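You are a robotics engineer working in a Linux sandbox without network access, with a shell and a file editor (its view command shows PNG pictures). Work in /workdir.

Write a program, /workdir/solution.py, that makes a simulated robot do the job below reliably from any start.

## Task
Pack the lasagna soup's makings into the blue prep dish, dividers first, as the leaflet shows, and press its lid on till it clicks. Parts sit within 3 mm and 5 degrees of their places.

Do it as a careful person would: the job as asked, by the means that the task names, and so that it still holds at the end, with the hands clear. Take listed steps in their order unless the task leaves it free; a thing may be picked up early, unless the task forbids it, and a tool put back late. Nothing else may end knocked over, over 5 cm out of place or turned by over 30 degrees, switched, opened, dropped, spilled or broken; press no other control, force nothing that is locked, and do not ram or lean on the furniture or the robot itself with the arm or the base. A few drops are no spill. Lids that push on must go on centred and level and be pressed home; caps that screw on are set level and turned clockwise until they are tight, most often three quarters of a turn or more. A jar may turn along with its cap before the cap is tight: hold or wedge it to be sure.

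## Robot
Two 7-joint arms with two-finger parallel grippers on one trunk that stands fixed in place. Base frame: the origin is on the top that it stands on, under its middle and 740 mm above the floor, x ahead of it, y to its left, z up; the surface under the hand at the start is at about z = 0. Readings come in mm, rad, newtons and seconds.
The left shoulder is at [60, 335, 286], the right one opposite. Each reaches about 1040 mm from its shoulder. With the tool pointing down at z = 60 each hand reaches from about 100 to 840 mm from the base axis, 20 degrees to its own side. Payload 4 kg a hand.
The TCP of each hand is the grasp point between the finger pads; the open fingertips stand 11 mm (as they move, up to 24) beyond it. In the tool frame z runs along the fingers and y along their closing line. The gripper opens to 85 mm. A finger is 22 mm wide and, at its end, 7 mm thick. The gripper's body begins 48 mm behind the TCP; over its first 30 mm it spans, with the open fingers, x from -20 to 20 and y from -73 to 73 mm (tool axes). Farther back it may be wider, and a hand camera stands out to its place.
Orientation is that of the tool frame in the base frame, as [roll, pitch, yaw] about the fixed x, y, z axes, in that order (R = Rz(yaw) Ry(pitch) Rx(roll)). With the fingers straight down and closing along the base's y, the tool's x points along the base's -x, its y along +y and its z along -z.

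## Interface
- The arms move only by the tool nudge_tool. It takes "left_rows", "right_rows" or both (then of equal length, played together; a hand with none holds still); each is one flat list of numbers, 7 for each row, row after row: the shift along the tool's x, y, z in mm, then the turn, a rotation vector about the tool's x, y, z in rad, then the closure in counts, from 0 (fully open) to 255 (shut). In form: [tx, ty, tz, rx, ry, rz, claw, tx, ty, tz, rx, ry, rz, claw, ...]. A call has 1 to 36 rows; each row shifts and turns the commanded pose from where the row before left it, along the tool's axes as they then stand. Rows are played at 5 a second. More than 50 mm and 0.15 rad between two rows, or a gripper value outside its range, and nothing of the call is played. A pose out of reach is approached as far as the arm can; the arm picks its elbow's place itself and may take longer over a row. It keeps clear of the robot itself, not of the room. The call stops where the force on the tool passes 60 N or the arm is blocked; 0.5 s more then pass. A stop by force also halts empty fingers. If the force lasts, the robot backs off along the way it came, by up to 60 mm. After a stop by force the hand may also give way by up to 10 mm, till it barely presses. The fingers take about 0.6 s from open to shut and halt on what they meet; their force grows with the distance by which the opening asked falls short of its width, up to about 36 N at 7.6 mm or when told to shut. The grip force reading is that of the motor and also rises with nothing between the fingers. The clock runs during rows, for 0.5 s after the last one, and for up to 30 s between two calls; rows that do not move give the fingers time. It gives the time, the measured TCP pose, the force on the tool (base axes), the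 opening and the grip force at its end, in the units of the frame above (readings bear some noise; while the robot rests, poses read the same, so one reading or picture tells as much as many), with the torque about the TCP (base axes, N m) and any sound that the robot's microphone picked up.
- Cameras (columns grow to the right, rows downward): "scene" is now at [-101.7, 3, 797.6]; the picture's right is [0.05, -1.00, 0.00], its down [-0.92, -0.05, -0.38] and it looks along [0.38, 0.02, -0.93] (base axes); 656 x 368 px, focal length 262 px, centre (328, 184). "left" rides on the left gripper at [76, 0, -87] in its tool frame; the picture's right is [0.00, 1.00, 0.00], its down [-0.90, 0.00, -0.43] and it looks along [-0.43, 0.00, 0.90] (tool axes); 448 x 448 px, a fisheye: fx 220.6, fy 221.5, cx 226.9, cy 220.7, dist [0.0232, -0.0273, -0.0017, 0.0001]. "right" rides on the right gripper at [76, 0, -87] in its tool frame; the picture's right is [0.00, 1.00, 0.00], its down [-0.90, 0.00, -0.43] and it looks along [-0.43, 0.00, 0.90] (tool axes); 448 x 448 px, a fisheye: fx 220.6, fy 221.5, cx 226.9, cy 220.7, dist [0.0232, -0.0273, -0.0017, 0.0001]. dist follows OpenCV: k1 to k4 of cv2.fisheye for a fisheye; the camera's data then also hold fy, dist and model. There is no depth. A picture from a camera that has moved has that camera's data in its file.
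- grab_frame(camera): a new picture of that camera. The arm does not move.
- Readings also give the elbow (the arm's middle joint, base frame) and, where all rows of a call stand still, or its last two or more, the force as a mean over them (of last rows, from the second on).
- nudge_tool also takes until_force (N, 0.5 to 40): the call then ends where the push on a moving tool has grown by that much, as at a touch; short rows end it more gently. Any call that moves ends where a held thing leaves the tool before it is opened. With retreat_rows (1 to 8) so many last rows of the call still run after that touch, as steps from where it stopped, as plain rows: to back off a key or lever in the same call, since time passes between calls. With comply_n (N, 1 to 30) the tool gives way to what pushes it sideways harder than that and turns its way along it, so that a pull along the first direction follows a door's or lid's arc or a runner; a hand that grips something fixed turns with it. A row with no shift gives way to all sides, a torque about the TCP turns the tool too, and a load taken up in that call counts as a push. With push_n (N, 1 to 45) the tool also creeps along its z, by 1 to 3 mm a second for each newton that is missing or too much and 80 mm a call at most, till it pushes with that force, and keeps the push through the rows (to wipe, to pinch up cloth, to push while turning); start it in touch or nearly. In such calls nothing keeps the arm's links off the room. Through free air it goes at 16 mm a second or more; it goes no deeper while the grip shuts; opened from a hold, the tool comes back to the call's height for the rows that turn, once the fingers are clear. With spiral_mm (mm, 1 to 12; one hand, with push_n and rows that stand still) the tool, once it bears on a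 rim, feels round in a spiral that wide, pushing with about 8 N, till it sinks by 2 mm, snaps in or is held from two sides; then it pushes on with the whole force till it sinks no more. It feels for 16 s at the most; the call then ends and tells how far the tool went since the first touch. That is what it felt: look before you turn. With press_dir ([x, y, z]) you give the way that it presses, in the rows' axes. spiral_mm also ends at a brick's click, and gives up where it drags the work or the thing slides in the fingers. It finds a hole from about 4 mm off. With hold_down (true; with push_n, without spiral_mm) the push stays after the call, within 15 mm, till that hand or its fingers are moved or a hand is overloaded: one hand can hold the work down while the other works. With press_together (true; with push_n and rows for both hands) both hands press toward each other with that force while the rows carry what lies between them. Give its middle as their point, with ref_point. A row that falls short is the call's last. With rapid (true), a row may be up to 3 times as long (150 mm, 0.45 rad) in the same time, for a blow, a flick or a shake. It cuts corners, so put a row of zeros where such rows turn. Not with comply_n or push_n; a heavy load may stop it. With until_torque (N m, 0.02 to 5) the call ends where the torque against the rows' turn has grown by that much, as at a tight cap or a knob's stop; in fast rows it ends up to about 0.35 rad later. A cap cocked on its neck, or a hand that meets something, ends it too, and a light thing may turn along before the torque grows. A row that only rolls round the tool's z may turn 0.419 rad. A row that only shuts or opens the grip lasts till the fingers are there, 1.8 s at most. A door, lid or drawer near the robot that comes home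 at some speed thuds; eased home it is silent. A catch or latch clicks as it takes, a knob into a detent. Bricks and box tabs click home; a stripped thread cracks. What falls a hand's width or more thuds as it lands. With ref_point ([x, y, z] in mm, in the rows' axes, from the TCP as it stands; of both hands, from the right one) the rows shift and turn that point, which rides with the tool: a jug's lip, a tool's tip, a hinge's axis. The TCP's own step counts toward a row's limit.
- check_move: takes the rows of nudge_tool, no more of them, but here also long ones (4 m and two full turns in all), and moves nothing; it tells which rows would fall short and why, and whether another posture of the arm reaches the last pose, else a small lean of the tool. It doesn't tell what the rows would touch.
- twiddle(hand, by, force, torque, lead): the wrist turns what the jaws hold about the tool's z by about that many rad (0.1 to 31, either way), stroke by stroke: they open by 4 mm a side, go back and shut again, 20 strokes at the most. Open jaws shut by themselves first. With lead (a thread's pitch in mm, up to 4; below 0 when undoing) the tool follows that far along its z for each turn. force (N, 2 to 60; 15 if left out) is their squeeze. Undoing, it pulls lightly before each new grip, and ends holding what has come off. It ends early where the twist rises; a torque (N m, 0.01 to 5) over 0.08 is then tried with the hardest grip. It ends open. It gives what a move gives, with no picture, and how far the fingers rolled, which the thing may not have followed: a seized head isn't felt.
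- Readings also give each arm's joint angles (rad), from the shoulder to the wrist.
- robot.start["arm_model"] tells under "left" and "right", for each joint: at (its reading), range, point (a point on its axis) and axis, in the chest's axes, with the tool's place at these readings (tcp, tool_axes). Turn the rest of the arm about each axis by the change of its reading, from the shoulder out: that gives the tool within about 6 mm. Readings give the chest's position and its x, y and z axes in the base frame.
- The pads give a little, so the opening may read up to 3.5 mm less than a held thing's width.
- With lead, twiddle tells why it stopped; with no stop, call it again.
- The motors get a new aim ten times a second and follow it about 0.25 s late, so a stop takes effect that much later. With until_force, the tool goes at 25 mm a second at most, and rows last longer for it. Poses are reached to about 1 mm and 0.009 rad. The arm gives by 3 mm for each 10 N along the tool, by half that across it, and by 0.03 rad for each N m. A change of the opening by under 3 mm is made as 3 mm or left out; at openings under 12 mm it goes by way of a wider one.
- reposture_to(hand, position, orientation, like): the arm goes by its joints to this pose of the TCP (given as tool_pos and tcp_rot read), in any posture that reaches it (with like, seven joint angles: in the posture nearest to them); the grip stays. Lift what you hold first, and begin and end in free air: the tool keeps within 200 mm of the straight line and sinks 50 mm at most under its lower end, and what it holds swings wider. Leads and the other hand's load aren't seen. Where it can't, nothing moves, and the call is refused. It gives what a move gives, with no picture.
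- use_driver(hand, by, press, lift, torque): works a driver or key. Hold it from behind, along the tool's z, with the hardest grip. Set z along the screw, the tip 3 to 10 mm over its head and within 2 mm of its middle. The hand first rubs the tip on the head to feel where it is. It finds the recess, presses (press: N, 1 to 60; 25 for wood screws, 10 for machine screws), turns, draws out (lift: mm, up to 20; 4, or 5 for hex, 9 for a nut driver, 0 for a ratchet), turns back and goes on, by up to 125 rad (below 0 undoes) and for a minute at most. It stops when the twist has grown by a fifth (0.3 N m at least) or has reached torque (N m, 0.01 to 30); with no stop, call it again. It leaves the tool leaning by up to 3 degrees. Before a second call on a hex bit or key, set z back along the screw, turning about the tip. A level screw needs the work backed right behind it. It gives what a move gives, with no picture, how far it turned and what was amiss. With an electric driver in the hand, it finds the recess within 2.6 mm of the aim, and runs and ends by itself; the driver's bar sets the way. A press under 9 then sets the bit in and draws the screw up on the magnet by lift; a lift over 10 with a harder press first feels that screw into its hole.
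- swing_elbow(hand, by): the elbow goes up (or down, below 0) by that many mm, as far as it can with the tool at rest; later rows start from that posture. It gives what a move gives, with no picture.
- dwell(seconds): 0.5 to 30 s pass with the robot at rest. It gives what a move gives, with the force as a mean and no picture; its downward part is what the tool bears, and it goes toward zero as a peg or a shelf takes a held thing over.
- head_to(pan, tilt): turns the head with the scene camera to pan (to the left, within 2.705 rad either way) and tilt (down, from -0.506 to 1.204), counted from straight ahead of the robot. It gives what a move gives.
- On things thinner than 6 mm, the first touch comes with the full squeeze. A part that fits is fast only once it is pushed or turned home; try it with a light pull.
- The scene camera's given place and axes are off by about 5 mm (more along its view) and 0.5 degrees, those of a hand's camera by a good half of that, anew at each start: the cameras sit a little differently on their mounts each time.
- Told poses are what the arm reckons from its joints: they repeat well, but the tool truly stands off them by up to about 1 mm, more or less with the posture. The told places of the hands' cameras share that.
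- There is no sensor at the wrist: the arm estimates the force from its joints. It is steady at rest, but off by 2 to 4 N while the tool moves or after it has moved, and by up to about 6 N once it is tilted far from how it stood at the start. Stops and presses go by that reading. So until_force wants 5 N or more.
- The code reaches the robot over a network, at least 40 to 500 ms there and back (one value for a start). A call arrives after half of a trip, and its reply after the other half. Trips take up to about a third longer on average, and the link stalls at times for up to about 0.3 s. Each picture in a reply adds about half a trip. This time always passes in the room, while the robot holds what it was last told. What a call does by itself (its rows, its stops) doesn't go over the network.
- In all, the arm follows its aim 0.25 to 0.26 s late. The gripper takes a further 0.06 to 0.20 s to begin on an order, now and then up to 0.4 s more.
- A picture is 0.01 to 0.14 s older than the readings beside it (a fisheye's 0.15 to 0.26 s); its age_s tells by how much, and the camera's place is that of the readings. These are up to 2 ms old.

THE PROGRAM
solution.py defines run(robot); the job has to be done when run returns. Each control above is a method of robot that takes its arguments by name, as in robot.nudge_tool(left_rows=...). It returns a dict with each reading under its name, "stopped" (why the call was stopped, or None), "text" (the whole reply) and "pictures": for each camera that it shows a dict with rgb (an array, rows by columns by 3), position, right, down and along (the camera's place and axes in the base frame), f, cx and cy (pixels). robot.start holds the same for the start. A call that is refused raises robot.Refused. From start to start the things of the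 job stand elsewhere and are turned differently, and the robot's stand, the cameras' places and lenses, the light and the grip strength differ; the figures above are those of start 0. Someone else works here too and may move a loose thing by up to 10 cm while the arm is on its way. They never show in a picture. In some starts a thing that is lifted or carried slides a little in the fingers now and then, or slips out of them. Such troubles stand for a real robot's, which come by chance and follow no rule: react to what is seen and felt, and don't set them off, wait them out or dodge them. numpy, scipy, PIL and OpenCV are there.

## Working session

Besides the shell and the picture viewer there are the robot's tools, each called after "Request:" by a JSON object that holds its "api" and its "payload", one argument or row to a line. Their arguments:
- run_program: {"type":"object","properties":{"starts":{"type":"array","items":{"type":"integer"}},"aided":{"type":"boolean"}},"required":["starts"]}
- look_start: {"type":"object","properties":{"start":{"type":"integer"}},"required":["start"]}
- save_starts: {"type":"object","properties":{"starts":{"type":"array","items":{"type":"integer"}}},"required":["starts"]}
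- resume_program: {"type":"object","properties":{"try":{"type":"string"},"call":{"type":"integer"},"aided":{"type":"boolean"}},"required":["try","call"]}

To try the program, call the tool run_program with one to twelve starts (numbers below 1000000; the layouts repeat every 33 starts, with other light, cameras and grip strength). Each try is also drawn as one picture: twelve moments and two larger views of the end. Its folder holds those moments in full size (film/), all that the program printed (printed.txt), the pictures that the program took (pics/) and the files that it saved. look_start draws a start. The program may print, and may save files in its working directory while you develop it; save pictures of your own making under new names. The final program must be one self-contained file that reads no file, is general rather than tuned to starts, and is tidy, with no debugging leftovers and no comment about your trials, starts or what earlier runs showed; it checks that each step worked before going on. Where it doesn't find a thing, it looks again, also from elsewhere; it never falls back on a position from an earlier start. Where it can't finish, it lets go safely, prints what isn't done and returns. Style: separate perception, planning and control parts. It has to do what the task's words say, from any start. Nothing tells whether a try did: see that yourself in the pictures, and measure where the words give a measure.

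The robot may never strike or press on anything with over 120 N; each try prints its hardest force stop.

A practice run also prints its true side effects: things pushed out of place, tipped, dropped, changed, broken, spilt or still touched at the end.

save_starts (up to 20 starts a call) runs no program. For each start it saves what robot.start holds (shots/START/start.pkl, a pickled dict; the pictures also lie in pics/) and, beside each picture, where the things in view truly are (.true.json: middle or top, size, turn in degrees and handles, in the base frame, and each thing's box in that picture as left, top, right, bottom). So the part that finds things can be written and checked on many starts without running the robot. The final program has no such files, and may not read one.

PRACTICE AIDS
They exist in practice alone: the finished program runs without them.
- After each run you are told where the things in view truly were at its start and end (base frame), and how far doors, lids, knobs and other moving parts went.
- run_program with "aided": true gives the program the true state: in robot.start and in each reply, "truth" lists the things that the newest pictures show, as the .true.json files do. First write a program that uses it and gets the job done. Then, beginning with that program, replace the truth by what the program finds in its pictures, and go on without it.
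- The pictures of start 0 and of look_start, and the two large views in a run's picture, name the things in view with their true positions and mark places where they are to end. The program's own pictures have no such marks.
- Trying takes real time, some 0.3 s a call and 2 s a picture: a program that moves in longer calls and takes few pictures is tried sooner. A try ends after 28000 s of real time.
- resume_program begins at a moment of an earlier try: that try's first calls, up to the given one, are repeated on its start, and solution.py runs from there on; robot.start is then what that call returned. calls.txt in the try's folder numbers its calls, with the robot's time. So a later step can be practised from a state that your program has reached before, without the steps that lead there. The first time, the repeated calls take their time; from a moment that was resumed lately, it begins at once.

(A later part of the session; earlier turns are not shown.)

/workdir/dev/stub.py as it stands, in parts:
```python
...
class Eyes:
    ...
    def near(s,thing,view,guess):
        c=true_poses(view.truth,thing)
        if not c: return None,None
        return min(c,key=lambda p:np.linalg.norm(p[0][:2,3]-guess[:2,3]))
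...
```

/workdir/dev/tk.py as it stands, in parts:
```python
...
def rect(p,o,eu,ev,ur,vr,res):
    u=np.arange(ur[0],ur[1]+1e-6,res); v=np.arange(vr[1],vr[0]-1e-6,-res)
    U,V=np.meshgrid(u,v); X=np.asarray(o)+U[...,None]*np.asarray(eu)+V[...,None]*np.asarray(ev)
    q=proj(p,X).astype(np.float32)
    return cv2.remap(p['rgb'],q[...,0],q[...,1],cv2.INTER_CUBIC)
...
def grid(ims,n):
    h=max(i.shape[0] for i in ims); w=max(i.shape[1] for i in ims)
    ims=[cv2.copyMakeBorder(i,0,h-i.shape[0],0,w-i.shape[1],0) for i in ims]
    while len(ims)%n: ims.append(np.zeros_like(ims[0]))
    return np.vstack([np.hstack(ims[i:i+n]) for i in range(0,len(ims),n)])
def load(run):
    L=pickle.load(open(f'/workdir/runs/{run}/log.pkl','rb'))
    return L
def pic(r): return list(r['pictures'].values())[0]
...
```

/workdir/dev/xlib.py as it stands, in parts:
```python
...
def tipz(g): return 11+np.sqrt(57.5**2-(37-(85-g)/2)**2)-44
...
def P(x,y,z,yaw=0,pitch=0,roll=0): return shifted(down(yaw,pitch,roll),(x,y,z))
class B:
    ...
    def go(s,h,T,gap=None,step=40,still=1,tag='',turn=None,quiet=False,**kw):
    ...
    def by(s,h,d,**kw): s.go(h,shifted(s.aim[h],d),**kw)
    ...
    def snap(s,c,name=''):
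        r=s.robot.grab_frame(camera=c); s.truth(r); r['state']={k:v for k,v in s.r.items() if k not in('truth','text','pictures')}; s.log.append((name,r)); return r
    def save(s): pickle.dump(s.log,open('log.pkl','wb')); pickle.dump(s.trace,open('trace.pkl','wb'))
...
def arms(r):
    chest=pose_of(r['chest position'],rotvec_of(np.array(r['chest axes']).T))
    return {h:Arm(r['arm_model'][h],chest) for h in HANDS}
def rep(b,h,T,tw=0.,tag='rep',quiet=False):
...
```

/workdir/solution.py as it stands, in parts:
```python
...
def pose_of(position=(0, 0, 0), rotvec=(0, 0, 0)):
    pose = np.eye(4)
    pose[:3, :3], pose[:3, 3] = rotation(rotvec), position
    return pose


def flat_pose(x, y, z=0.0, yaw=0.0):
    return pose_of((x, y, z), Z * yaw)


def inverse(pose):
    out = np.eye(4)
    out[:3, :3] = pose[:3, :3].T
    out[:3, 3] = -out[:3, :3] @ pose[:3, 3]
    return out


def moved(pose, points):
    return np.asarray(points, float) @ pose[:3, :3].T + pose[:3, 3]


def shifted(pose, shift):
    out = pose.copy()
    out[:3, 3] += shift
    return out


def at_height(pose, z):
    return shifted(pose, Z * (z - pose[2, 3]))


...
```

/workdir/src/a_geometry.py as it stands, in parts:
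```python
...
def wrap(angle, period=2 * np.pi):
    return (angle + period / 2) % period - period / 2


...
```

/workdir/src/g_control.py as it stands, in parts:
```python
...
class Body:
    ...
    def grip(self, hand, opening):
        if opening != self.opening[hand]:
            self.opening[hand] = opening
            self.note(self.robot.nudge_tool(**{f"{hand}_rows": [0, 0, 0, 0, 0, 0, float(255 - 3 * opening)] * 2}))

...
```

```bash
cd /workdir && ls runs runs/018_start0 && cat runs/018_start0/printed.txt | head -60 && python3 - <<'E'
import pickle,numpy as np
np.set_printoptions(precision=1,suppress=True,linewidth=170)
R=pickle.load(open('runs/018_start0/rec.pkl','rb'))
print(R['calls'][5][2].keys())
for i,(n,kw,r) in enumerate(R['calls']):
    if 'truth' in r:
        s=[(t['centre'],t['yaw'],t.get('tilt')) for t in r['truth'] if 'saus' in t['name']]
    else: s=None
    if 55<i<105:
        h='left' if 'left_rows' in kw or kw.get('hand')=='left' or kw.get('camera')=='left' else 'right'
        print(i,n,h,r.get(h+'_tool_pos'),r.get(h+'_finger_gap'),r.get(h+'_contact_force'),r.get('stopped'),s)
E
```

```text
runs:
003_start0
004_start0
005_start12
006_start0
007_start0
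008_start0
009_start17
010_start30
011_start17
012_start17
013_start17
014_start17
015_start17
016_start17
017_start0
018_start0
018_start8

runs/018_start0:
calls.txt
film
film.png
pics
printed.txt
rec.pkl
solution.py
long divider placed (np.float64(0.0), np.float64(0.0))
short divider placed (np.float64(0.27971436842910075), np.float64(1.0937338403160781e-16))
first sausage placed (np.float64(7.103816260143847), np.float64(0.0))
second sausage placed (np.float64(9.281021341792036), np.float64(0.0))
noodle bundle placed (np.float64(0.3281497271831773), np.float64(0.0))
onion tub placed (np.float64(1.0388813375681871), np.float64(7.533791927539292e-17))
spinach tub placed (np.float64(0.45479573251242533), np.float64(5.634593208181683e-17))
long divider placed (np.float64(0.0), np.float64(0.0))
short divider placed (np.float64(0.27971436842910075), np.float64(1.0937338403160781e-16))
first sausage placed (np.float64(7.103816260143847), np.float64(0.0))
second sausage placed (np.float64(9.281021341792036), np.float64(0.0))
noodle bundle placed (np.float64(0.3281497271831773), np.float64(0.0))
onion tub placed (np.float64(1.0388813375681871), np.float64(7.533791927539292e-17))
spinach tub placed (np.float64(0.45479573251242533), np.float64(5.634593208181683e-17))
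heard [] [0.9, -2.1, -1.5]
   heard snap call 205
lid placed (np.float64(0.0), np.float64(0.0))
All is packed and the lid is on.
cpu 4 pics 44
dict_keys(['stopped', 'time_s', 'left_tool_pos', 'left_tcp_rot', 'left_contact_force', 'left_wrist_torque', 'left_finger_gap', 'left_gripper_force', 'left_joint angles', 'left_elbow', 'right_tool_pos', 'right_tcp_rot', 'right_contact_force', 'right_wrist_torque', 'right_finger_gap', 'right_gripper_force', 'right_joint angles', 'right_elbow', 'chest position', 'chest axes', 'head pan, tilt', 'truth'])
56 nudge_tool left [398.9, -114.0, 58.4] 4.0 [-1.1, 0.8, 5.0] None [([441.0, 355.0, 19.0], -52.0, 0), ([482.0, 384.0, 19.0], -57.0, 0)]
57 nudge_tool left [398.8, -114.0, 58.3] 16.0 [-0.6, -0.3, 0.8] None [([441.0, 355.0, 19.0], -52.0, 0), ([482.0, 384.0, 19.0], -57.0, 0)]
58 nudge_tool left [398.5, -114.3, 133.5] 16.0 [-0.3, 0.5, -0.8] None [([441.0, 355.0, 19.0], -52.0, 0), ([482.0, 384.0, 19.0], -57.0, 0)]
59 nudge_tool left [398.4, -114.3, 133.1] 84.7 [-0.4, 0.5, -0.8] None [([441.0, 355.0, 19.0], -52.0, 0), ([482.0, 384.0, 19.0], -57.0, 0)]
60 grab_frame left None None None None [([441.0, 355.0, 19.0], -52.0, 0), ([482.0, 384.0, 19.0], -57.0, 0)]
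61 reposture_to left [441.0, 354.7, 134.7] 84.7 [-2.0, -0.4, 0.6] None [([441.0, 355.0, 19.0], -52.0, 0), ([482.0, 384.0, 19.0], -57.0, 0)]
62 nudge_tool left [441.1, 354.7, 134.7] 39.1 [-2.0, -0.5, 0.6] None [([441.0, 355.0, 19.0], -52.0, 0), ([482.0, 384.0, 19.0], -57.0, 0)]
63 check_move left None None None None [([441.0, 355.0, 19.0], -52.0, 0), ([482.0, 384.0, 19.0], -57.0, 0)]
64 dwell right [410.8, -257.2, 926.4] 85.1 [2.1, 2.9, -5.7] None [([441.0, 355.0, 19.0], -52.0, 0), ([482.0, 384.0, 19.0], -57.0, 0)]
65 grab_frame left None None None None [([441.0, 355.0, 19.0], -52.0, 0), ([482.0, 384.0, 19.0], -57.0, 0)]
66 nudge_tool left [441.1, 354.7, 134.7] 39.1 [-2.0, -0.3, 0.6] None [([441.0, 355.0, 19.0], -52.0, 0), ([482.0, 384.0, 19.0], -57.0, 0)]
67 nudge_tool left [440.7, 354.8, 38.9] 39.1 [-1.1, 1.7, 0.9] None [([441.0, 355.0, 19.0], -52.0, 0), ([482.0, 384.0, 19.0], -57.0, 0)]
68 grab_frame left None None None None [([441.0, 355.0, 19.0], -52.0, 0), ([482.0, 384.0, 19.0], -57.0, 0)]
69 nudge_tool left [440.8, 354.8, 39.2] 27.6 [-1.2, 1.8, 0.9] None [([440.0, 355.0, 19.0], -52.0, 0), ([482.0, 384.0, 19.0], -57.0, 0)]
70 nudge_tool left [441.0, 355.0, 135.7] 27.6 [-1.1, -0.3, -1.9] None [([441.0, 355.0, 115.0], -52.0, 0), ([482.0, 384.0, 19.0], -57.0, 0)]
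71 reposture_to left [475.2, -25.2, 134.6] 27.6 [-0.9, 2.1, 0.1] None [([475.0, -25.0, 114.0], -76.0, 1), ([482.0, 384.0, 19.0], -57.0, 0)]
72 dwell right [410.8, -257.1, 926.4] 85.1 [1.9, 2.7, -5.7] None [([475.0, -25.0, 115.0], -76.0, 1), ([482.0, 384.0, 19.0], -57.0, 0)]
73 grab_frame left None None None None [([475.0, -25.0, 115.0], -76.0, 1), ([482.0, 384.0, 19.0], -57.0, 0)]
74 nudge_tool left [475.1, -24.9, 135.3] 27.6 [-1.1, 1.6, -0.5] None [([475.0, -25.0, 115.0], -76.0, 1), ([482.0, 384.0, 19.0], -57.0, 0)]
75 nudge_tool left [475.0, -24.9, 97.8] 27.6 [-2.4, 1.7, 0.2] None [([475.0, -25.0, 77.0], -76.0, 1), ([482.0, 384.0, 19.0], -57.0, 0)]
76 dwell right [410.8, -257.2, 926.4] 85.1 [1.8, 2.8, -5.8] None [([475.0, -25.0, 78.0], -76.0, 1), ([482.0, 384.0, 19.0], -57.0, 0)]
77 grab_frame left None None None None [([475.0, -25.0, 78.0], -76.0, 1), ([482.0, 384.0, 19.0], -57.0, 0)]
78 nudge_tool left [475.1, -25.0, 98.1] 27.6 [-2.4, 1.8, 0.1] None [([475.0, -25.0, 78.0], -76.0, 1), ([482.0, 384.0, 19.0], -57.0, 0)]
79 nudge_tool left [475.2, -25.2, 82.6] 27.6 [0.2, 0.0, 1.2] None [([475.0, -25.0, 62.0], -76.0, 1), ([482.0, 384.0, 19.0], -57.0, 0)]
80 nudge_tool left [475.2, -25.1, 82.3] 31.5 [0.1, 0.2, 2.1] None [([482.0, -23.0, 20.0], -76.0, 28), ([482.0, 384.0, 19.0], -57.0, 0)]
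81 nudge_tool left [475.5, -24.8, 134.6] 31.5 [-1.8, 0.8, -1.0] None [([482.0, -23.0, 20.0], -76.0, 28), ([482.0, 384.0, 19.0], -57.0, 0)]
82 nudge_tool left [475.3, -24.8, 134.3] 85.1 [-1.9, 0.7, -0.2] None [([482.0, -23.0, 20.0], -76.0, 28), ([482.0, 384.0, 19.0], -57.0, 0)]
83 grab_frame left None None None None [([482.0, -23.0, 20.0], -76.0, 28), ([482.0, 384.0, 19.0], -57.0, 0)]
84 reposture_to left [481.5, 384.2, 135.3] 85.1 [-0.2, -1.3, -0.4] None [([482.0, -23.0, 20.0], -76.0, 28), ([482.0, 384.0, 19.0], -57.0, 0)]
85 nudge_tool left [481.8, 384.0, 135.4] 39.5 [-0.1, -1.2, -0.4] None [([482.0, -23.0, 20.0], -76.0, 28), ([482.0, 384.0, 19.0], -57.0, 0)]
86 check_move left None None None None [([482.0, -23.0, 20.0], -76.0, 28), ([482.0, 384.0, 19.0], -57.0, 0)]
87 dwell right [410.8, -257.2, 926.4] 85.1 [2.1, 2.8, -5.6] None [([482.0, -23.0, 20.0], -76.0, 28), ([482.0, 384.0, 19.0], -57.0, 0)]
88 grab_frame left None None None None [([482.0, -23.0, 20.0], -76.0, 28), ([482.0, 384.0, 19.0], -57.0, 0)]
89 nudge_tool left [481.8, 384.0, 135.4] 39.5 [-0.2, -1.4, -0.4] None [([482.0, -23.0, 20.0], -76.0, 28), ([482.0, 384.0, 19.0], -57.0, 0)]
90 nudge_tool left [481.8, 383.7, 38.7] 39.5 [-0.4, 1.1, 1.9] None [([482.0, -23.0, 20.0], -76.0, 28), ([482.0, 384.0, 19.0], -57.0, 0)]
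91 grab_frame left None None None None [([482.0, -23.0, 20.0], -76.0, 28), ([482.0, 384.0, 19.0], -57.0, 0)]
92 nudge_tool left [482.1, 383.8, 39.0] 27.6 [-0.7, 1.1, 1.9] None [([482.0, -23.0, 20.0], -76.0, 28), ([482.0, 384.0, 19.0], -57.0, 1)]
93 nudge_tool left [481.9, 383.8, 135.6] 27.6 [0.3, 1.0, -3.1] None [([482.0, -23.0, 20.0], -76.0, 28), ([482.0, 384.0, 116.0], -57.0, 1)]
94 reposture_to left [444.2, -32.7, 134.7] 27.6 [-1.0, 0.1, -0.8] None [([482.0, -23.0, 20.0], -76.0, 28), ([444.0, -32.0, 115.0], -76.0, 1)]
95 dwell right [410.8, -257.2, 926.4] 85.1 [1.9, 2.8, -5.7] None [([482.0, -23.0, 20.0], -76.0, 28), ([444.0, -32.0, 115.0], -76.0, 1)]
96 grab_frame left None None None None [([482.0, -23.0, 20.0], -76.0, 28), ([444.0, -32.0, 115.0], -76.0, 1)]
97 nudge_tool left [444.3, -32.4, 134.9] 27.6 [-1.0, 0.0, -0.7] None [([482.0, -23.0, 20.0], -76.0, 28), ([444.0, -32.0, 115.0], -76.0, 1)]
98 nudge_tool left [443.8, -32.5, 97.6] 27.6 [-1.4, 1.0, 0.2] None [([482.0, -23.0, 20.0], -76.0, 28), ([443.0, -32.0, 78.0], -76.0, 1)]
99 dwell right [410.8, -257.2, 926.4] 85.1 [1.9, 2.9, -5.7] None [([482.0, -23.0, 20.0], -76.0, 28), ([443.0, -32.0, 78.0], -76.0, 1)]
100 grab_frame left None None None None [([482.0, -23.0, 20.0], -76.0, 28), ([443.0, -32.0, 78.0], -76.0, 1)]
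101 nudge_tool left [443.8, -32.5, 97.9] 27.6 [-1.5, 1.1, 0.3] None [([482.0, -23.0, 20.0], -76.0, 28), ([443.0, -32.0, 78.0], -76.0, 1)]
102 nudge_tool left [443.7, -33.0, 82.0] 27.6 [-1.7, -0.5, 0.0] None [([482.0, -23.0, 20.0], -76.0, 28), ([443.0, -33.0, 62.0], -76.0, 1)]
103 nudge_tool left [443.8, -33.1, 82.4] 31.5 [-1.8, -0.3, 0.6] None [([482.0, -23.0, 20.0], -76.0, 28), ([453.0, -30.0, 20.0], -76.0, 36)]
104 nudge_tool left [444.2, -32.8, 135.2] 31.5 [0.6, 0.5, -3.2] None [([482.0, -23.0, 20.0], -76.0, 28), ([453.0, -30.0, 20.0], -76.0, 36)]
```

```bash
cd /workdir && cat dev/xlib.py dev/mk.sh dev/x3.py; python3 - <<'E'
import pickle,numpy as np
np.set_printoptions(precision=1,suppress=True,linewidth=170)
R=pickle.load(open('runs/018_start8/rec.pkl','rb'))
last=None
for i,(n,kw,r) in enumerate(R['calls']):
    if 'truth' in r:
        s=[(t['centre'],t['yaw'],t.get('tilt')) for t in r['truth'] if 'saus' in t['name']]
    else: s=None
    if s!=last and i<130:
        h='left' if 'left_rows' in kw or kw.get('hand')=='left' or kw.get('camera')=='left' else 'right'
        print(i,n,h,r.get(h+'_tool_pos'),r.get(h+'_finger_gap'),r.get('stopped'),s)
    last=s
print([t for t in R['start']['truth'] if 'saus' in t['name']])
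E
```

```text
import pickle
np.set_printoptions(precision=2,suppress=True,linewidth=170)
def dark(c): return -np.log(c.mean(-1)+8)
def tipz(g): return 11+np.sqrt(57.5**2-(37-(85-g)/2)**2)-44
def down(yaw,pitch=0,roll=0): return pose_of((0,0,0),Z*yaw)@pose_of((0,0,0),X*roll)@pose_of((0,0,0),-Y*pitch)@np.diag([-1.,1,-1,1])
def P(x,y,z,yaw=0,pitch=0,roll=0): return shifted(down(yaw,pitch,roll),(x,y,z))
class B:
    def __init__(s,robot):
        s.robot=robot; s.r=robot.start; s.log=[]; s.T={}; s.truth(robot.start); s.trace=[]
        s.r=s.r if 'left_tool_pos' in s.r else robot.dwell(seconds=0.5); s.aim={h:s.tool(h) for h in ('left','right')}; s.claw={h:255-3*min(s.r[h+'_finger_gap'],85) for h in s.aim}
    def truth(s,r):
        seen={}
        for t in r.get('truth',[]):
            n=t['name']; seen[n]=seen.get(n,0)+1
            s.T[n+('2' if seen[n]>1 else '')]=t
    def tp(s,n): t=s.T[n]; return flat_pose(*t['centre'],np.radians(t['yaw']))
    def show(s,*names):
        D=inverse(at_height(s.tp('prep dish'),0))
        for n in names:
            t=s.T[n]; print('   TRUTH',n,t['centre'],t['yaw'],'tilt',t['tilt'],t['foot_top_z'],'in dish',moved(D,t['centre']).round(1),t['yaw']-s.T['prep dish']['yaw'])
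    def tool(s,h): 
        T=np.eye(4); T[:3,:3]=Rotation.from_euler('xyz',s.r[h+'_tcp_rot']).as_matrix(); T[:3,3]=s.r[h+'_tool_pos']; return T
    def go(s,h,T,gap=None,step=40,still=1,tag='',turn=None,quiet=False,**kw):
        if gap is not None: s.claw[h]=float(np.clip(255-3*gap,0,255))
        A=s.aim[h]; rv=rotvec_of(A[:3,:3].T@T[:3,:3]); d=T[:3,3]-A[:3,3]
        if turn is not None and np.sign((A[:3,:3]@rv)[2])!=turn: rv=rv*(1-2*np.pi/np.linalg.norm(rv))
        n=max(1,int(np.ceil(np.linalg.norm(d)/step)),int(np.ceil(np.linalg.norm(rv)/.14))); rows=[]; R=A[:3,:3]
        for i in range(n): rows.append([*(R.T@d/n),*(rv/n),s.claw[h]]); R=R@rotation(rv/n)
        rows+=[[0]*6+[s.claw[h]]]*still
        while rows:
            s.r=s.robot.nudge_tool(**{h+'_rows':[float(x) for r in rows[:36] for x in r]},**kw); rows=rows[36:]
        s.truth(s.r); M=s.tool(h); s.aim[h]=T
        if s.r['stopped'] or 'push_n' in kw or 'comply_n' in kw or apart(M,T)[0]>8: s.aim[h]=M
        s.trace.append({k:v for k,v in s.r.items() if k not in('truth','text','pictures')})
        extra={k:v for k,v in s.r.items() if not k.startswith(('left_','right_','chest','head','truth','text','pict','time','stopped')) and 'allow' not in k}
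        if not quiet: print(tag,h[0],M[:3,3].round(1),'err',(M[:3,3]-T[:3,3]).round(1),np.round(rotvec_of(M[:3,:3]@T[:3,:3].T)*1000).astype(int),'F',s.r[h+'_contact_force'],'gap',s.r[h+'_finger_gap'],s.r[h+'_gripper_force'],s.r['stopped'] or '',extra or '')
    def by(s,h,d,**kw): s.go(h,shifted(s.aim[h],d),**kw)
    def grip(s,h,gap,**kw): s.go(h,s.aim[h],gap=gap,still=3,**kw)
    def snap(s,c,name=''):
        r=s.robot.grab_frame(camera=c); s.truth(r); r['state']={k:v for k,v in s.r.items() if k not in('truth','text','pictures')}; s.log.append((name,r)); return r
    def save(s): pickle.dump(s.log,open('log.pkl','wb')); pickle.dump(s.trace,open('trace.pkl','wb'))
WIN={'left':(-0.6,5.4),'right':(-5.4,0.6)}
def yawin(h,T):
    lo=WIN[h][0]; return (yaw_of(T)-lo)%(2*np.pi)+lo
def fly(b,h,T,**kw):
    d=yawin(h,T)-yawin(h,b.aim[h]); b.go(h,T,turn=np.sign(d) if abs(d)>2 else None,**kw)
def arms(r):
    chest=pose_of(r['chest position'],rotvec_of(np.array(r['chest axes']).T))
    return {h:Arm(r['arm_model'][h],chest) for h in HANDS}
def rep(b,h,T,tw=0.,tag='rep',quiet=False):
    A=b.arms[h]
    for t in (tw,tw+.5,tw-.5):
        q,ok=A.solve(T[None],np.array([t]))
        if ok[0] and A.play(q)[0]>.08: break
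    q0=np.array(b.r[h+'_joint angles']); t0=b.r['time_s']
    try: b.r=b.robot.reposture_to(hand=h,position=[float(x) for x in T[:3,3]],orientation=[float(x) for x in Rotation.from_matrix(T[:3,:3]).as_euler('xyz')],like=[float(x) for x in q[0]])
    except b.robot.Refused as e: print(tag,'REFUSED',ok,q0,q[0],e); return False
    b.truth(b.r); M=b.tool(h); b.aim[h]=T
    extra={k:v for k,v in b.r.items() if not k.startswith(('left_','right_','chest','head','truth','text','pict','time','stopped')) and 'allow' not in k}
    if not quiet: print(tag,h[0],ok,'q',q[0],'dq',np.array(b.r[h+'_joint angles'])-q[0],'max move',abs(q[0]-q0).max().round(2),'dt',round(b.r['time_s']-t0,1),'err',(M-T)[:3,3],b.r['stopped'] or '',extra or '')
    return True
#!/bin/bash
cd /workdir; cat src/a_geometry.py src/c_camera.py src/e_arm.py dev/xlib.py dev/$1.py > solution.py
def run(robot):
    b=B(robot); b.arms=arms(robot.start)
    print(b.r['left_joint angles'],b.r['left_elbow'])
    rep(b,'right',P(400,-500,400,0.5))
    h='left'
    for T,tw in ((P(400,300,300),0),(P(400,300,300),0.8),(P(400,300,300),0),(P(400,300,200,np.pi),0),(P(400,300,200,4.5),0),(P(400,300,200,0),0),(P(400,-200,150,1),0),(P(200,550,150,2),0),(P(300,-200,150,-1),0),(P(300,100,150,2,.4),0.5)):
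        rep(b,h,T,tw)
        q=np.array(b.r['left_joint angles'])
        b.by(h,(0,0,-40),quiet=True); print('   down',np.array(b.r['left_joint angles'])-q,(b.tool(h)-b.aim[h])[:3,3], 'fk err',(b.arms[h].forward(np.array(b.r['left_joint angles']))[0][0]-b.tool(h))[:3,3])
        b.by(h,(0,0,40),quiet=True); print('   up  ',np.array(b.r['left_joint angles'])-q,(b.tool(h)-b.aim[h])[:3,3])
0 reposture_to left [409.5, 257.9, 926.0] 85.2 None [([439.0, 292.0, 19.0], -103.0, 0), ([487.0, 278.0, 19.0], -108.0, 0)]
68 nudge_tool left [438.9, 292.5, 39.3] 27.6 None [([439.0, 292.0, 19.0], -103.0, 1), ([487.0, 278.0, 19.0], -108.0, 0)]
69 nudge_tool left [439.2, 292.1, 135.9] 27.6 None [([439.0, 292.0, 116.0], -103.0, 1), ([487.0, 278.0, 19.0], -108.0, 0)]
70 reposture_to left [294.5, -70.4, 134.6] 27.6 None [([295.0, -69.0, 116.0], 108.0, 4), ([487.0, 278.0, 19.0], -108.0, 0)]
73 nudge_tool left [294.4, -71.1, 134.5] 27.6 None [([295.0, -70.0, 115.0], 108.0, 4), ([487.0, 278.0, 19.0], -108.0, 0)]
74 nudge_tool left [293.6, -71.4, 97.9] 27.6 None [([294.0, -70.0, 79.0], 108.0, 4), ([487.0, 278.0, 19.0], -108.0, 0)]
78 nudge_tool left [293.6, -71.4, 82.9] 27.6 None [([294.0, -70.0, 64.0], 108.0, 4), ([487.0, 278.0, 19.0], -108.0, 0)]
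79 nudge_tool left [293.7, -71.5, 83.2] 31.5 None [([306.0, -66.0, 20.0], 109.0, 71), ([487.0, 278.0, 19.0], -108.0, 0)]
80 nudge_tool left [293.6, -71.8, 135.3] 31.5 None [([306.0, -66.0, 20.0], 109.0, 72), ([487.0, 278.0, 19.0], -108.0, 0)]
91 nudge_tool left [487.0, 277.8, 38.5] 27.6 None [([306.0, -66.0, 20.0], 109.0, 72), ([487.0, 279.0, 19.0], -108.0, 0)]
92 nudge_tool left [486.7, 277.8, 135.6] 27.6 None [([306.0, -66.0, 20.0], 109.0, 72), ([487.0, 279.0, 116.0], -108.0, 0)]
93 reposture_to left [324.9, -59.9, 134.6] 27.6 None [([306.0, -66.0, 20.0], 109.0, 72), ([325.0, -59.0, 115.0], -72.0, 0)]
94 dwell right [410.7, -257.5, 926.3] 85.2 None [([306.0, -66.0, 20.0], 109.0, 72), ([326.0, -59.0, 115.0], -72.0, 0)]
97 nudge_tool left [324.8, -59.9, 98.1] 27.6 None [([306.0, -66.0, 20.0], 109.0, 72), ([326.0, -59.0, 78.0], -72.0, 0)]
98 dwell right [410.7, -257.5, 926.3] 85.2 None [([306.0, -66.0, 20.0], 109.0, 72), ([326.0, -60.0, 78.0], -72.0, 0)]
101 nudge_tool left [325.0, -60.0, 82.5] 27.6 None [([306.0, -66.0, 20.0], 109.0, 72), ([326.0, -60.0, 63.0], -72.0, 0)]
102 nudge_tool left [325.0, -60.0, 82.6] 32.1 None [([302.0, -68.0, 20.0], 107.0, 72), ([331.0, -60.0, 20.0], -72.0, 32)]
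128 nudge_tool right [388.0, -60.4, 74.2] 51.9 None [([302.0, -68.0, 20.0], 107.0, 72), ([331.0, -60.0, 20.0], -72.0, 33)]
[{'name': 'browned sausage', 'centre': [439.0, 292.0, 19.0], 'size': [109.0, 29.0, 28.0], 'yaw': -103.0, 'tilt': 0, 'foot_top_z': [5.0, 33.0]}, {'name': 'browned sausage', 'centre': [487.0, 278.0, 19.0], 'size': [109.0, 29.0, 28.0], 'yaw': -108.0, 'tilt': 0, 'foot_top_z': [5.0, 33.0]}]
```

```bash
cd /workdir && cat > dev/x5.py <<'E'
def saus(b,near):
    c=[t for t in b.r['truth'] if 'saus' in t['name']]
    return min(c,key=lambda t:np.linalg.norm(np.array(t['centre'][:2])-near[:2]))
def run(robot):
    b=B(robot); b.arms=arms(robot.start); h='left'
    rep(b,'right',P(400,-500,400,0.5),quiet=True)
    b.snap('scene')
    t=b.T['browned sausage']; c=np.array(t['centre']); yaw=np.radians(t['yaw'])
    D=b.tp('prep dish'); dy=np.radians(b.T['prep dish']['yaw'])
    tp=tipz(28)
    rep(b,h,P(c[0],c[1],135,yaw),quiet=True); b.grip(h,44,quiet=True); b.snap(h)
    b.go(h,P(c[0],c[1],5+9.5+tp,yaw),step=15,quiet=True); b.grip(h,24,quiet=True); b.by(h,(0,0,100),step=20,quiet=True)
    rep(b,h,P(D[0,3],D[1,3],135,dy),quiet=True); b.snap(h)
    tips=9.5; sq=24
    trials=[(9.5,24,4,43),(9.5,24,4,43),(9.5,24,30,43),(9.5,24,30,43),(12,24,4,43),(12,24,4,43),(12,24,30,43),(13.5,24,4,43),(13.5,24,4,43),(9.5,25.5,4,43),(9.5,25.5,4,43),(6,24,4,43),(6,24,4,43),(9.5,24,4,20),(9.5,24,4,20),(9.5,24,4,3),(9.5,24,4,3),(9.5,24,7,43),(9.5,24,7,43)]
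    for k,(tips,sq,op,drop) in enumerate(trials):
        if k:
            t=saus(b,D[:3,3]); c=np.array(t['centre']); yaw=dy+wrap(np.radians(t['yaw'])-dy,np.pi)
            b.go(h,P(c[0],c[1],b.aim[h][2,3],yaw),gap=44,step=15,quiet=True)
            b.go(h,P(c[0],c[1],6+tips+tp,yaw),step=15,quiet=True); b.grip(h,sq,quiet=True)
        b.go(h,P(D[0,3],D[1,3],6+tips+tp+drop,dy),step=10,still=2,quiet=True)
        t0=saus(b,D[:3,3]); g=b.r[h+'_finger_gap']
        b.grip(h,g+op,quiet=True); b.r=robot.dwell(seconds=1.0)
        t1=saus(b,D[:3,3])
        print((tips,sq,op,drop),'gap',g,'z',t0['centre'][2],'moved',(D[:3,:3].T@(np.array(t1['centre'])-t0['centre']))[:2].round(1),'yaw',t1['yaw']-t0['yaw'],'tilt',t0['tilt'],t1['tilt'],t1['size'],b.r.get('heard',''))
    b.grip(h,85,quiet=True); b.snap(h); b.save()
E
dev/mk.sh x5
```

```text
(no output)
```

Request:
{"api": "run_program", "payload": {
  "starts": [0],
  "aided": true
}}

```text
start 0: the program ran to its end; ended at 234 s after 123 calls; force stops 0; side effects: none; picture: runs/019_start0/film.png
truly, at the start (base frame, mm): prep dish middle [432.0, -75.0, 29.0], turned -76.0 degrees; long divider middle [186.0, -227.0, 30.0], turned -100.0 degrees; short divider middle [138.0, -219.0, 30.0], turned -100.0 degrees; browned sausage middle [441.0, 355.0, 19.0], turned -52.0 degrees; browned sausage middle [482.0, 384.0, 19.0], turned -57.0 degrees; lasagna noodle bundle middle [269.0, 196.0, 13.0], turned -39.0 degrees; onion tub middle [205.0, 11.0, 21.0], turned 68.0 degrees; spinach tub middle [500.0, 192.0, 21.0], turned 180.0 degrees; dish lid middle [501.0, -392.0, 17.0], turned -34.0 degrees; leaflet middle [700.0, 17.0, 133.0], turned -94.0 degrees; oblong plate middle [461.0,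 370.0, 6.0], turned -55.0 degrees; divider holder middle [162.0, -223.0, 10.0], turned -100.0 degrees
truly, at the end (base frame, mm): prep dish middle [432.0, -75.0, 29.0], turned -76.0 degrees; long divider middle [186.0, -227.0, 30.0], turned -100.0 degrees; short divider middle [138.0, -219.0, 30.0], turned -100.0 degrees; browned sausage middle [459.0, -69.0, 20.0], turned -76.0 degrees; browned sausage middle [482.0, 384.0, 19.0], turned -57.0 degrees; lasagna noodle bundle middle [269.0, 196.0, 13.0], turned -39.0 degrees; onion tub middle [205.0, 11.0, 21.0], turned 68.0 degrees; spinach tub middle [500.0, 192.0, 21.0], turned 180.0 degrees; dish lid middle [501.0, -392.0, 17.0], turned -34.0 degrees; leaflet middle [700.0, 17.0, 133.0], turned -94.0 degrees; divider holder middle [162.0, -223.0, 10.0], turned -100.0 degrees
(9.5, 24, 4, 43) gap 27.6 z 62.0 moved [0.5 1.9] yaw 0.0 tilt 1 0 [109.0, 29.0, 28.0] 
(9.5, 24, 4, 43) gap 27.6 z 63.0 moved [ -0.7 -35.9] yaw -1.0 tilt 1 144 [109.0, 29.0, 28.0] 
(9.5, 24, 30, 43) gap 27.6 z 64.0 moved [  0.  -28.9] yaw -1.0 tilt 143 108 [109.0, 29.0, 28.0] 
(9.5, 24, 30, 43) gap 27.6 z 62.0 moved [-0.3 27.9] yaw 0.0 tilt 109 144 [109.0, 29.0, 28.0] 
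(12, 24, 4, 43) gap 27.2 z 62.0 moved [0. 0.] yaw 0.0 tilt 144 144 [109.0, 29.0, 28.0] 
(12, 24, 4, 43) gap 27.6 z 63.0 moved [ -0.2 -17.5] yaw 0.0 tilt 144 144 [109.0, 29.0, 28.0] 
(12, 24, 30, 43) gap 27.2 z 63.0 moved [0. 0.] yaw 0.0 tilt 144 144 [109.0, 29.0, 28.0] 
(13.5, 24, 4, 43) gap 26.4 z 63.0 moved [0. 0.] yaw 0.0 tilt 144 144 [109.0, 29.0, 28.0] 
(13.5, 24, 4, 43) gap 26.8 z 63.0 moved [1.2 0.7] yaw 0.0 tilt 144 144 [109.0, 29.0, 28.0] 
(9.5, 25.5, 4, 43) gap 27.9 z 62.0 moved [0.2 1. ] yaw -1.0 tilt 144 144 [109.0, 29.0, 28.0] 
(9.5, 25.5, 4, 43) gap 27.9 z 62.0 moved [  2.4 -35.7] yaw 1.0 tilt 144 0 [109.0, 29.0, 28.0] 
(6, 24, 4, 43) gap 27.6 z 61.0 moved [ -0.7 -19.4] yaw 1.0 tilt 1 72 [109.0, 29.0, 28.0] 
(6, 24, 4, 43) gap 27.6 z 63.0 moved [  0.2 -11.4] yaw 0.0 tilt 71 108 [109.0, 29.0, 28.0] 
(9.5, 24, 4, 20) gap 27.6 z 39.0 moved [-0.2 -5.1] yaw 0.0 tilt 108 144 [109.0, 29.0, 28.0] 
(9.5, 24, 4, 20) gap 27.6 z 40.0 moved [0.2 5.1] yaw 0.0 tilt 143 108 [109.0, 29.0, 28.0] 
(9.5, 24, 4, 3) gap 27.6 z 23.0 moved [0.2 1. ] yaw 0.0 tilt 108 108 [109.0, 29.0, 28.0] 
(9.5, 24, 4, 3) gap 27.6 z 23.0 moved [1.2 0.7] yaw 0.0 tilt 107 108 [109.0, 29.0, 28.0] 
(9.5, 24, 7, 43) gap 27.6 z 62.0 moved [ -0.2 -21.6] yaw 0.0 tilt 107 144 [109.0, 29.0, 28.0] 
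(9.5, 24, 7, 43) gap 27.6 z 63.0 moved [-0.  28.9] yaw 0.0 tilt 144 108 [109.0, 29.0, 28.0]
```

```bash
cd /workdir && python3 - <<'E'
import sys; sys.path.insert(0,'dev')
from tk import *
L=load('019_start0')
ims=[]
for n,r in L[1:]:
    p=pic(r); t=[t for t in r['truth'] if 'saus' in t['name']]
    t=min(t,key=lambda t:np.linalg.norm(np.array(t['centre'])-p['position']))
    a=np.radians(t['yaw']); eu=np.array([np.cos(a),np.sin(a),0]); ev=np.array([-np.sin(a),np.cos(a),0])
    ims.append(rect(p,t['centre'],eu,ev,(-75,75),(-35,35),0.17))
save('a',grid(ims,1))
E
```

```text
(no output)
```

View /workdir/view/a.png

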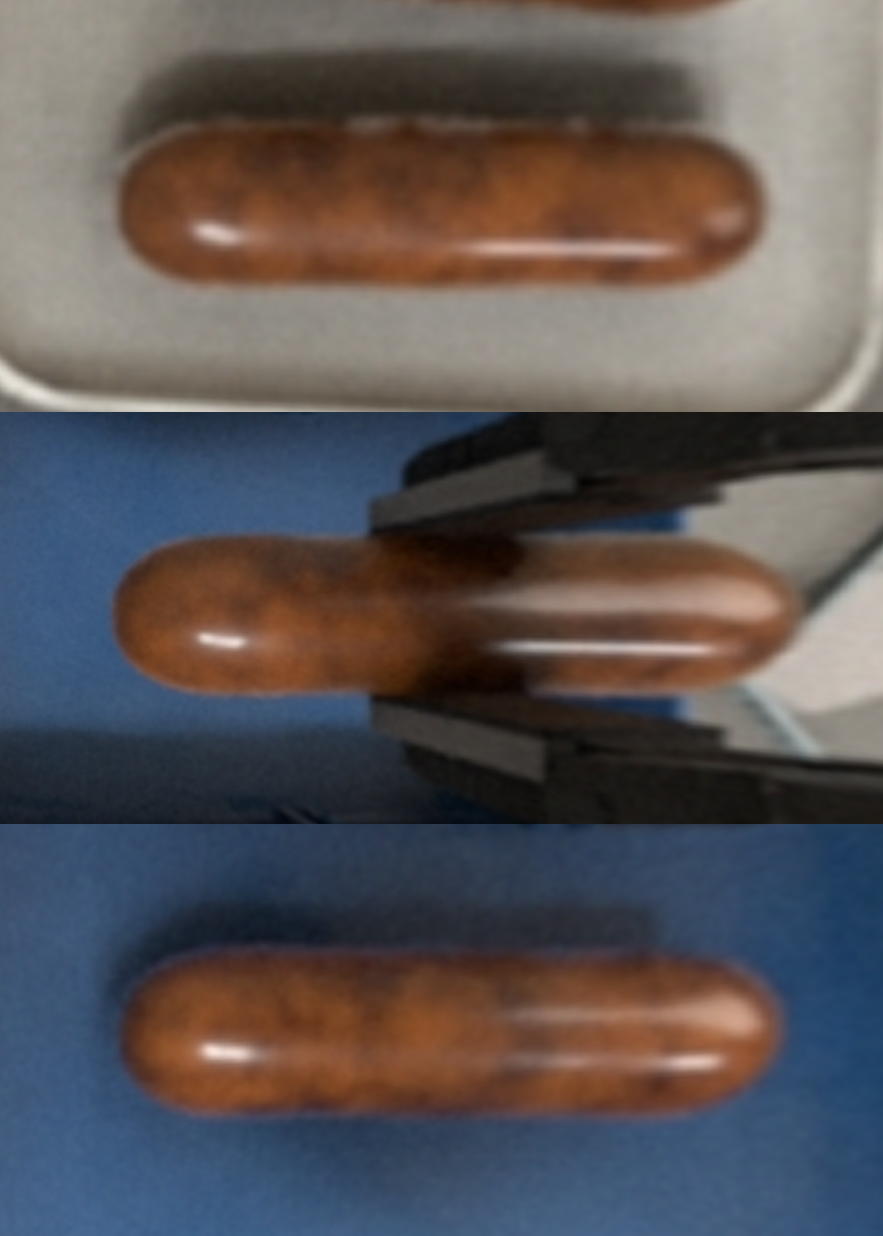

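```bash
cd /workdir && cat > dev/x6.py <<'E'
def saus(b,near):
    c=[t for t in b.r['truth'] if 'saus' in t['name']]
    return min(c,key=lambda t:np.linalg.norm(np.array(t['centre'][:2])-near[:2]))
def run(robot):
    b=B(robot); b.arms=arms(robot.start); h='left'
    rep(b,'right',P(400,-500,400,0.5),quiet=True)
    b.snap('scene')
    t=b.T['browned sausage']; c=np.array(t['centre']); yaw=np.radians(t['yaw'])
    D=at_height(b.tp('prep dish'),0); dy=np.radians(b.T['prep dish']['yaw'])
    tp=tipz(28)
    rep(b,h,P(c[0],c[1],135,yaw),quiet=True); b.grip(h,44,quiet=True); b.snap(h)
    b.go(h,P(c[0],c[1],5+9.5+tp,yaw),step=15,quiet=True); b.grip(h,24,quiet=True); b.by(h,(0,0,100),step=20,quiet=True)
    rep(b,h,P(D[0,3],D[1,3],135,dy),quiet=True); b.snap(h)
    b.go(h,P(D[0,3],D[1,3],6+9.5+tp+1,dy),step=15,quiet=True); b.grip(h,44,quiet=True)
    # (phi, pick pitch, d, tips)
    trials=[(38,19,30,10)]*6+[(30,15,30,10)]*7+[(22,11,30,10)]*7+[(12,6,30,10)]*7+[(0,0,0,15.5)]*8+[(0,0,0,13)]*8
    for k,(phi,p1,d,tips) in enumerate(trials):
        t=saus(b,D[:3,3]); c=np.array(t['centre']); yaw=dy+wrap(np.radians(t['yaw'])-dy,np.pi)
        S=flat_pose(c[0],c[1],6,yaw)
        G=P(d,0,tips,0,np.radians(p1))@pose_of(-Z*tp)
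        b.go(h,at_height(S@G,max(b.aim[h][2,3],70)),gap=44,step=15,quiet=True)
        b.go(h,S@G,step=15,quiet=True); b.grip(h,24,quiet=True)
        piv=np.array([-40.3,0,14])
        S2=D@pose_of((0,0,6))@pose_of(piv)@pose_of(rotvec=-Y*np.radians(phi))@pose_of(-piv)
        T=S2@G
        low=min(moved(T,[[11,0,tp],[-11,0,tp]])[:,2]); gap=max(59-low,0); T=shifted(T,Z*gap)
        b.by(h,(0,0,25),quiet=True)
        b.go(h,shifted(T,Z*8),step=10,quiet=True); b.go(h,T,step=4,still=2,quiet=True)
        t0=saus(b,D[:3,3]); g=b.r[h+'_finger_gap']
        b.grip(h,g+4,quiet=True); b.r=robot.dwell(seconds=0.5)
        t1=saus(b,D[:3,3])
        print((phi,p1,d,tips),'gap',g,'air',round(gap,1),'low',round(low),'z',t0['centre'][2],'at',moved(inverse(D),t1['centre'])[:2].round(1),'yaw',t1['yaw']-round(np.degrees(dy)),'tilt',t['tilt'],t0['tilt'],t1['tilt'],b.r.get('heard',''))
    b.grip(h,85,quiet=True); b.snap(h); b.save()
E
dev/mk.sh x6; python3 - <<'E'
import numpy as np
exec(open('/workdir/solution.py').read())
G=P(30,0,10,0,np.radians(19)); piv=np.array([-40.3,0,14])
print(G[:3,2], (pose_of(rotvec=-Y*np.radians(38))@G)[:3,2], moved(pose_of(rotvec=-Y*np.radians(38)),[70,0,0]))
E
```

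```text
[ 0.33  0.   -0.95] [ 0.84  0.   -0.54] [55.16  0.   43.1 ]
```

```bash
cd /workdir && sed -i 's/0,np.radians(p1))@/0,-np.radians(p1))@/' dev/x6.py && dev/mk.sh x6
```

```text
(no output)
```

Request:
{"api": "run_program", "payload": {
  "starts": [0],
  "aided": true
}}

```text
start 0: the program ran to its end; ended at 587 s after 358 calls; force stops 0; side effects: none; picture: runs/020_start0/film.png
truly, at the start (base frame, mm): prep dish middle [432.0, -75.0, 29.0], turned -76.0 degrees; long divider middle [186.0, -227.0, 30.0], turned -100.0 degrees; short divider middle [138.0, -219.0, 30.0], turned -100.0 degrees; browned sausage middle [441.0, 355.0, 19.0], turned -52.0 degrees; browned sausage middle [482.0, 384.0, 19.0], turned -57.0 degrees; lasagna noodle bundle middle [269.0, 196.0, 13.0], turned -39.0 degrees; onion tub middle [205.0, 11.0, 21.0], turned 68.0 degrees; spinach tub middle [500.0, 192.0, 21.0], turned 180.0 degrees; dish lid middle [501.0, -392.0, 17.0], turned -34.0 degrees; leaflet middle [700.0, 17.0, 133.0], turned -94.0 degrees; oblong plate middle [461.0, 370.0, 6.0], turned -55.0 degrees; divider holder middle [162.0, -223.0, 10.0], turned -100.0 degrees
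truly, at the end (base frame, mm): prep dish middle [432.0, -75.0, 29.0], turned -76.0 degrees; long divider middle [186.0, -227.0, 30.0], turned -100.0 degrees; short divider middle [138.0, -219.0, 30.0], turned -100.0 degrees; browned sausage middle [405.0, -82.0, 20.0], turned -76.0 degrees; lasagna noodle bundle middle [269.0, 196.0, 13.0], turned -39.0 degrees; onion tub middle [205.0, 11.0, 21.0], turned 68.0 degrees; spinach tub middle [500.0, 192.0, 21.0], turned 180.0 degrees; dish lid middle [501.0, -392.0, 17.0], turned -34.0 degrees; leaflet middle [700.0, 17.0, 133.0], turned -94.0 degrees; divider holder middle [162.0, -223.0, 10.0], turned -100.0 degrees
 at [ 7.  -0.7] yaw 1.0 tilt 72 74 72 
(22, 11, 30, 10) gap 27.6 air 18.5 low 41 z 52.0 at [ 9.2 -0.2] yaw -1.0 tilt 72 74 72 
(22, 11, 30, 10) gap 27.6 air 18.5 low 41 z 52.0 at [8.2 0. ] yaw 1.0 tilt 72 74 72 
(22, 11, 30, 10) gap 27.6 air 18.5 low 41 z 52.0 at [7.3 0.2] yaw 0.0 tilt 72 74 72 
(22, 11, 30, 10) gap 27.6 air 18.5 low 41 z 53.0 at [8.5 1. ] yaw 0.0 tilt 72 74 72 
(22, 11, 30, 10) gap 27.6 air 18.5 low 41 z 53.0 at [7.3 0.2] yaw -1.0 tilt 72 73 72 
(22, 11, 30, 10) gap 27.6 air 18.5 low 41 z 52.0 at [7.3 0.2] yaw 0.0 tilt 72 74 72 
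(12, 6, 30, 10) gap 27.6 air 29.4 low 30 z 57.0 at [6.5 1.5] yaw 1.0 tilt 72 73 72 
(12, 6, 30, 10) gap 27.6 air 29.4 low 30 z 57.0 at [5.3 0.7] yaw 1.0 tilt 72 73 72 
(12, 6, 30, 10) gap 27.6 air 29.4 low 30 z 57.0 at [6.3 0.5] yaw 0.0 tilt 72 73 72 
(12, 6, 30, 10) gap 27.6 air 29.4 low 30 z 57.0 at [ 6.1 -0.5] yaw 0.0 tilt 72 72 72 
(12, 6, 30, 10) gap 27.6 air 29.4 low 30 z 57.0 at [7.3 0.2] yaw 1.0 tilt 72 72 72 
(12, 6, 30, 10) gap 27.6 air 29.4 low 30 z 56.0 at [6.3 0.5] yaw 1.0 tilt 72 73 72 
(12, 6, 30, 10) gap 27.6 air 29.4 low 30 z 57.0 at [5.3 0.7] yaw 0.0 tilt 72 73 72 
(0, 0, 0, 15.5) gap 26.8 air 37.5 low 22 z 57.0 at [0. 0.] yaw 0.0 tilt 72 72 72 
(0, 0, 0, 15.5) gap 27.2 air 37.5 low 22 z 57.0 at [0. 0.] yaw 0.0 tilt 72 72 72 
(0, 0, 0, 15.5) gap 26.8 air 37.5 low 22 z 57.0 at [0.2 1. ] yaw 0.0 tilt 72 72 72 
(0, 0, 0, 15.5) gap 27.2 air 37.5 low 22 z 57.0 at [0. 0.] yaw 0.0 tilt 72 73 72 
(0, 0, 0, 15.5) gap 26.8 air 37.5 low 22 z 57.0 at [1.2 0.7] yaw 0.0 tilt 72 73 72 
(0, 0, 0, 15.5) gap 27.2 air 37.5 low 22 z 57.0 at [-0.7  1.2] yaw 0.0 tilt 72 72 72 
(0, 0, 0, 15.5) gap 27.2 air 37.5 low 22 z 58.0 at [0.2 1. ] yaw 0.0 tilt 72 73 72 
(0, 0, 0, 15.5) gap 27.2 air 37.5 low 22 z 57.0 at [0. 0.] yaw 0.0 tilt 72 73 72 
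(0, 0, 0, 13) gap 27.6 air 40.0 low 19 z 59.0 at [0.2 1. ] yaw 1.0 tilt 72 73 72 
(0, 0, 0, 13) gap 27.6 air 40.0 low 19 z 59.0 at [  0.3 -19.6] yaw 0.0 tilt 72 73 180 
(0, 0, 0, 13) gap 27.6 air 40.0 low 19 z 60.0 at [0.2 1. ] yaw 0.0 tilt 180 180 180 
(0, 0, 0, 13) gap 27.6 air 40.0 low 19 z 60.0 at [-0.5 14.6] yaw 0.0 tilt 180 179 108 
(0, 0, 0, 13) gap 27.6 air 40.0 low 19 z 60.0 at [  0.7 -13.6] yaw 0.0 tilt 108 109 180 
(0, 0, 0, 13) gap 27.6 air 40.0 low 19 z 60.0 at [ 0.5 14.3] yaw 0.0 tilt 180 179 108 
(0, 0, 0, 13) gap 27.6 air 40.0 low 19 z 60.0 at [ -0.9 -36.9] yaw 0.0 tilt 108 109 72 
(0, 0, 0, 13) gap 27.6 air 40.0 low 19 z 60.0 at [  0.3 -27.9] yaw 0.0 tilt 72 71 72
```

```bash
cd /workdir && head -15 runs/020_start0/printed.txt
```

```text
(38, 19, 30, 10) gap 27.6 air 2.5 low 57 z 47.0 at [5.3 0.7] yaw 0.0 tilt 0 38 0 
(38, 19, 30, 10) gap 27.6 air 2.5 low 57 z 47.0 at [5.3 0.7] yaw 0.0 tilt 0 38 0 
(38, 19, 30, 10) gap 27.6 air 2.5 low 57 z 47.0 at [5.3 0.7] yaw 0.0 tilt 0 38 0 
(38, 19, 30, 10) gap 27.6 air 2.5 low 57 z 46.0 at [3.2 0.2] yaw -1.0 tilt 0 38 0 
(38, 19, 30, 10) gap 27.6 air 2.5 low 57 z 47.0 at [4.1 0. ] yaw 0.0 tilt 0 38 0 
(38, 19, 30, 10) gap 27.6 air 2.5 low 57 z 47.0 at [4.1 0. ] yaw -1.0 tilt 0 38 0 
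(30, 15, 30, 10) gap 27.6 air 10.2 low 49 z 50.0 at [ 7.  -0.7] yaw 0.0 tilt 0 30 0 
(30, 15, 30, 10) gap 27.6 air 10.2 low 49 z 48.0 at [  9.7 -18.9] yaw 0.0 tilt 0 34 72 
(30, 15, 30, 10) gap 27.6 air 10.2 low 49 z 50.0 at [8.5 1. ] yaw 0.0 tilt 72 75 72 
(30, 15, 30, 10) gap 27.6 air 10.2 low 49 z 49.0 at [8.2 0. ] yaw 0.0 tilt 72 74 72 
(30, 15, 30, 10) gap 27.6 air 10.2 low 49 z 49.0 at [8.  3.2] yaw 0.0 tilt 72 75 72 
(30, 15, 30, 10) gap 27.6 air 10.2 low 49 z 49.0 at [8.5 1. ] yaw -1.0 tilt 72 75 72 
(30, 15, 30, 10) gap 27.6 air 10.2 low 49 z 49.0 at [10.2 -0.5] yaw 0.0 tilt 72 74 72 
(22, 11, 30, 10) gap 27.6 air 18.5 low 41 z 53.0 at [ 7.  -0.7] yaw 1.0 tilt 72 74 72 
(22, 11, 30, 10) gap 27.6 air 18.5 low 41 z 52.0 at [ 9.2 -0.2] yaw -1.0 tilt 72 74 72 
```

```bash
cd /workdir && python3 - <<'E'
s=open('dev/x6.py').read()
s=s.replace("trials=[(38,19,30,10)]*6+[(30,15,30,10)]*7+[(22,11,30,10)]*7+[(12,6,30,10)]*7+[(0,0,0,15.5)]*8+[(0,0,0,13)]*8",
"trials=[(0,0,0,17,0,22,0)]*6+[(0,0,0,17,0,22,20)]*2+[(0,0,0,19,0,22,0)]*4+[(0,0,0,19,0,22,20)]*1+[(0,0,0,17,2,22,0)]*5+[(0,0,0,17,4,22,0)]*5+[(0,0,0,17,0,0,0)]*3+[(4,0,0,17,0,22,0)]*5+[(12,0,0,17,0,22,0)]*4+[(12,0,0,17,4,22,0)]*4+[(38,19,30,8,4,24,0)]*5+[(12,6,30,8,4,24,0)]*5+[(12,12,0,8,0,24,0)]*5")
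s=s.replace("(phi,p1,d,tips) in","(phi,p1,d,tips,roll,sq,wait) in").replace("b.grip(h,24,quiet=True)\n        piv","b.grip(h,sq,quiet=True); g0=b.r[h+'_finger_gap']\n        piv")
s=s.replace("@pose_of(-piv)\n","@pose_of(rotvec=X*np.radians(roll))@pose_of(-piv)\n")
s=s.replace("        t0=saus(b,D[:3,3]); g=","        if wait: b.r=robot.dwell(seconds=wait)\n        t0=saus(b,D[:3,3]); g=")
s=s.replace("print((phi,p1,d,tips),'gap',g,'air',round(gap,1),'low',round(low),","print(phi,p1,d,tips,roll,sq,wait,'gap',g0,g,'air',round(gap,1),")
open('dev/x7.py','w').write(s)
E
dev/mk.sh x7
```

```text
(no output)
```

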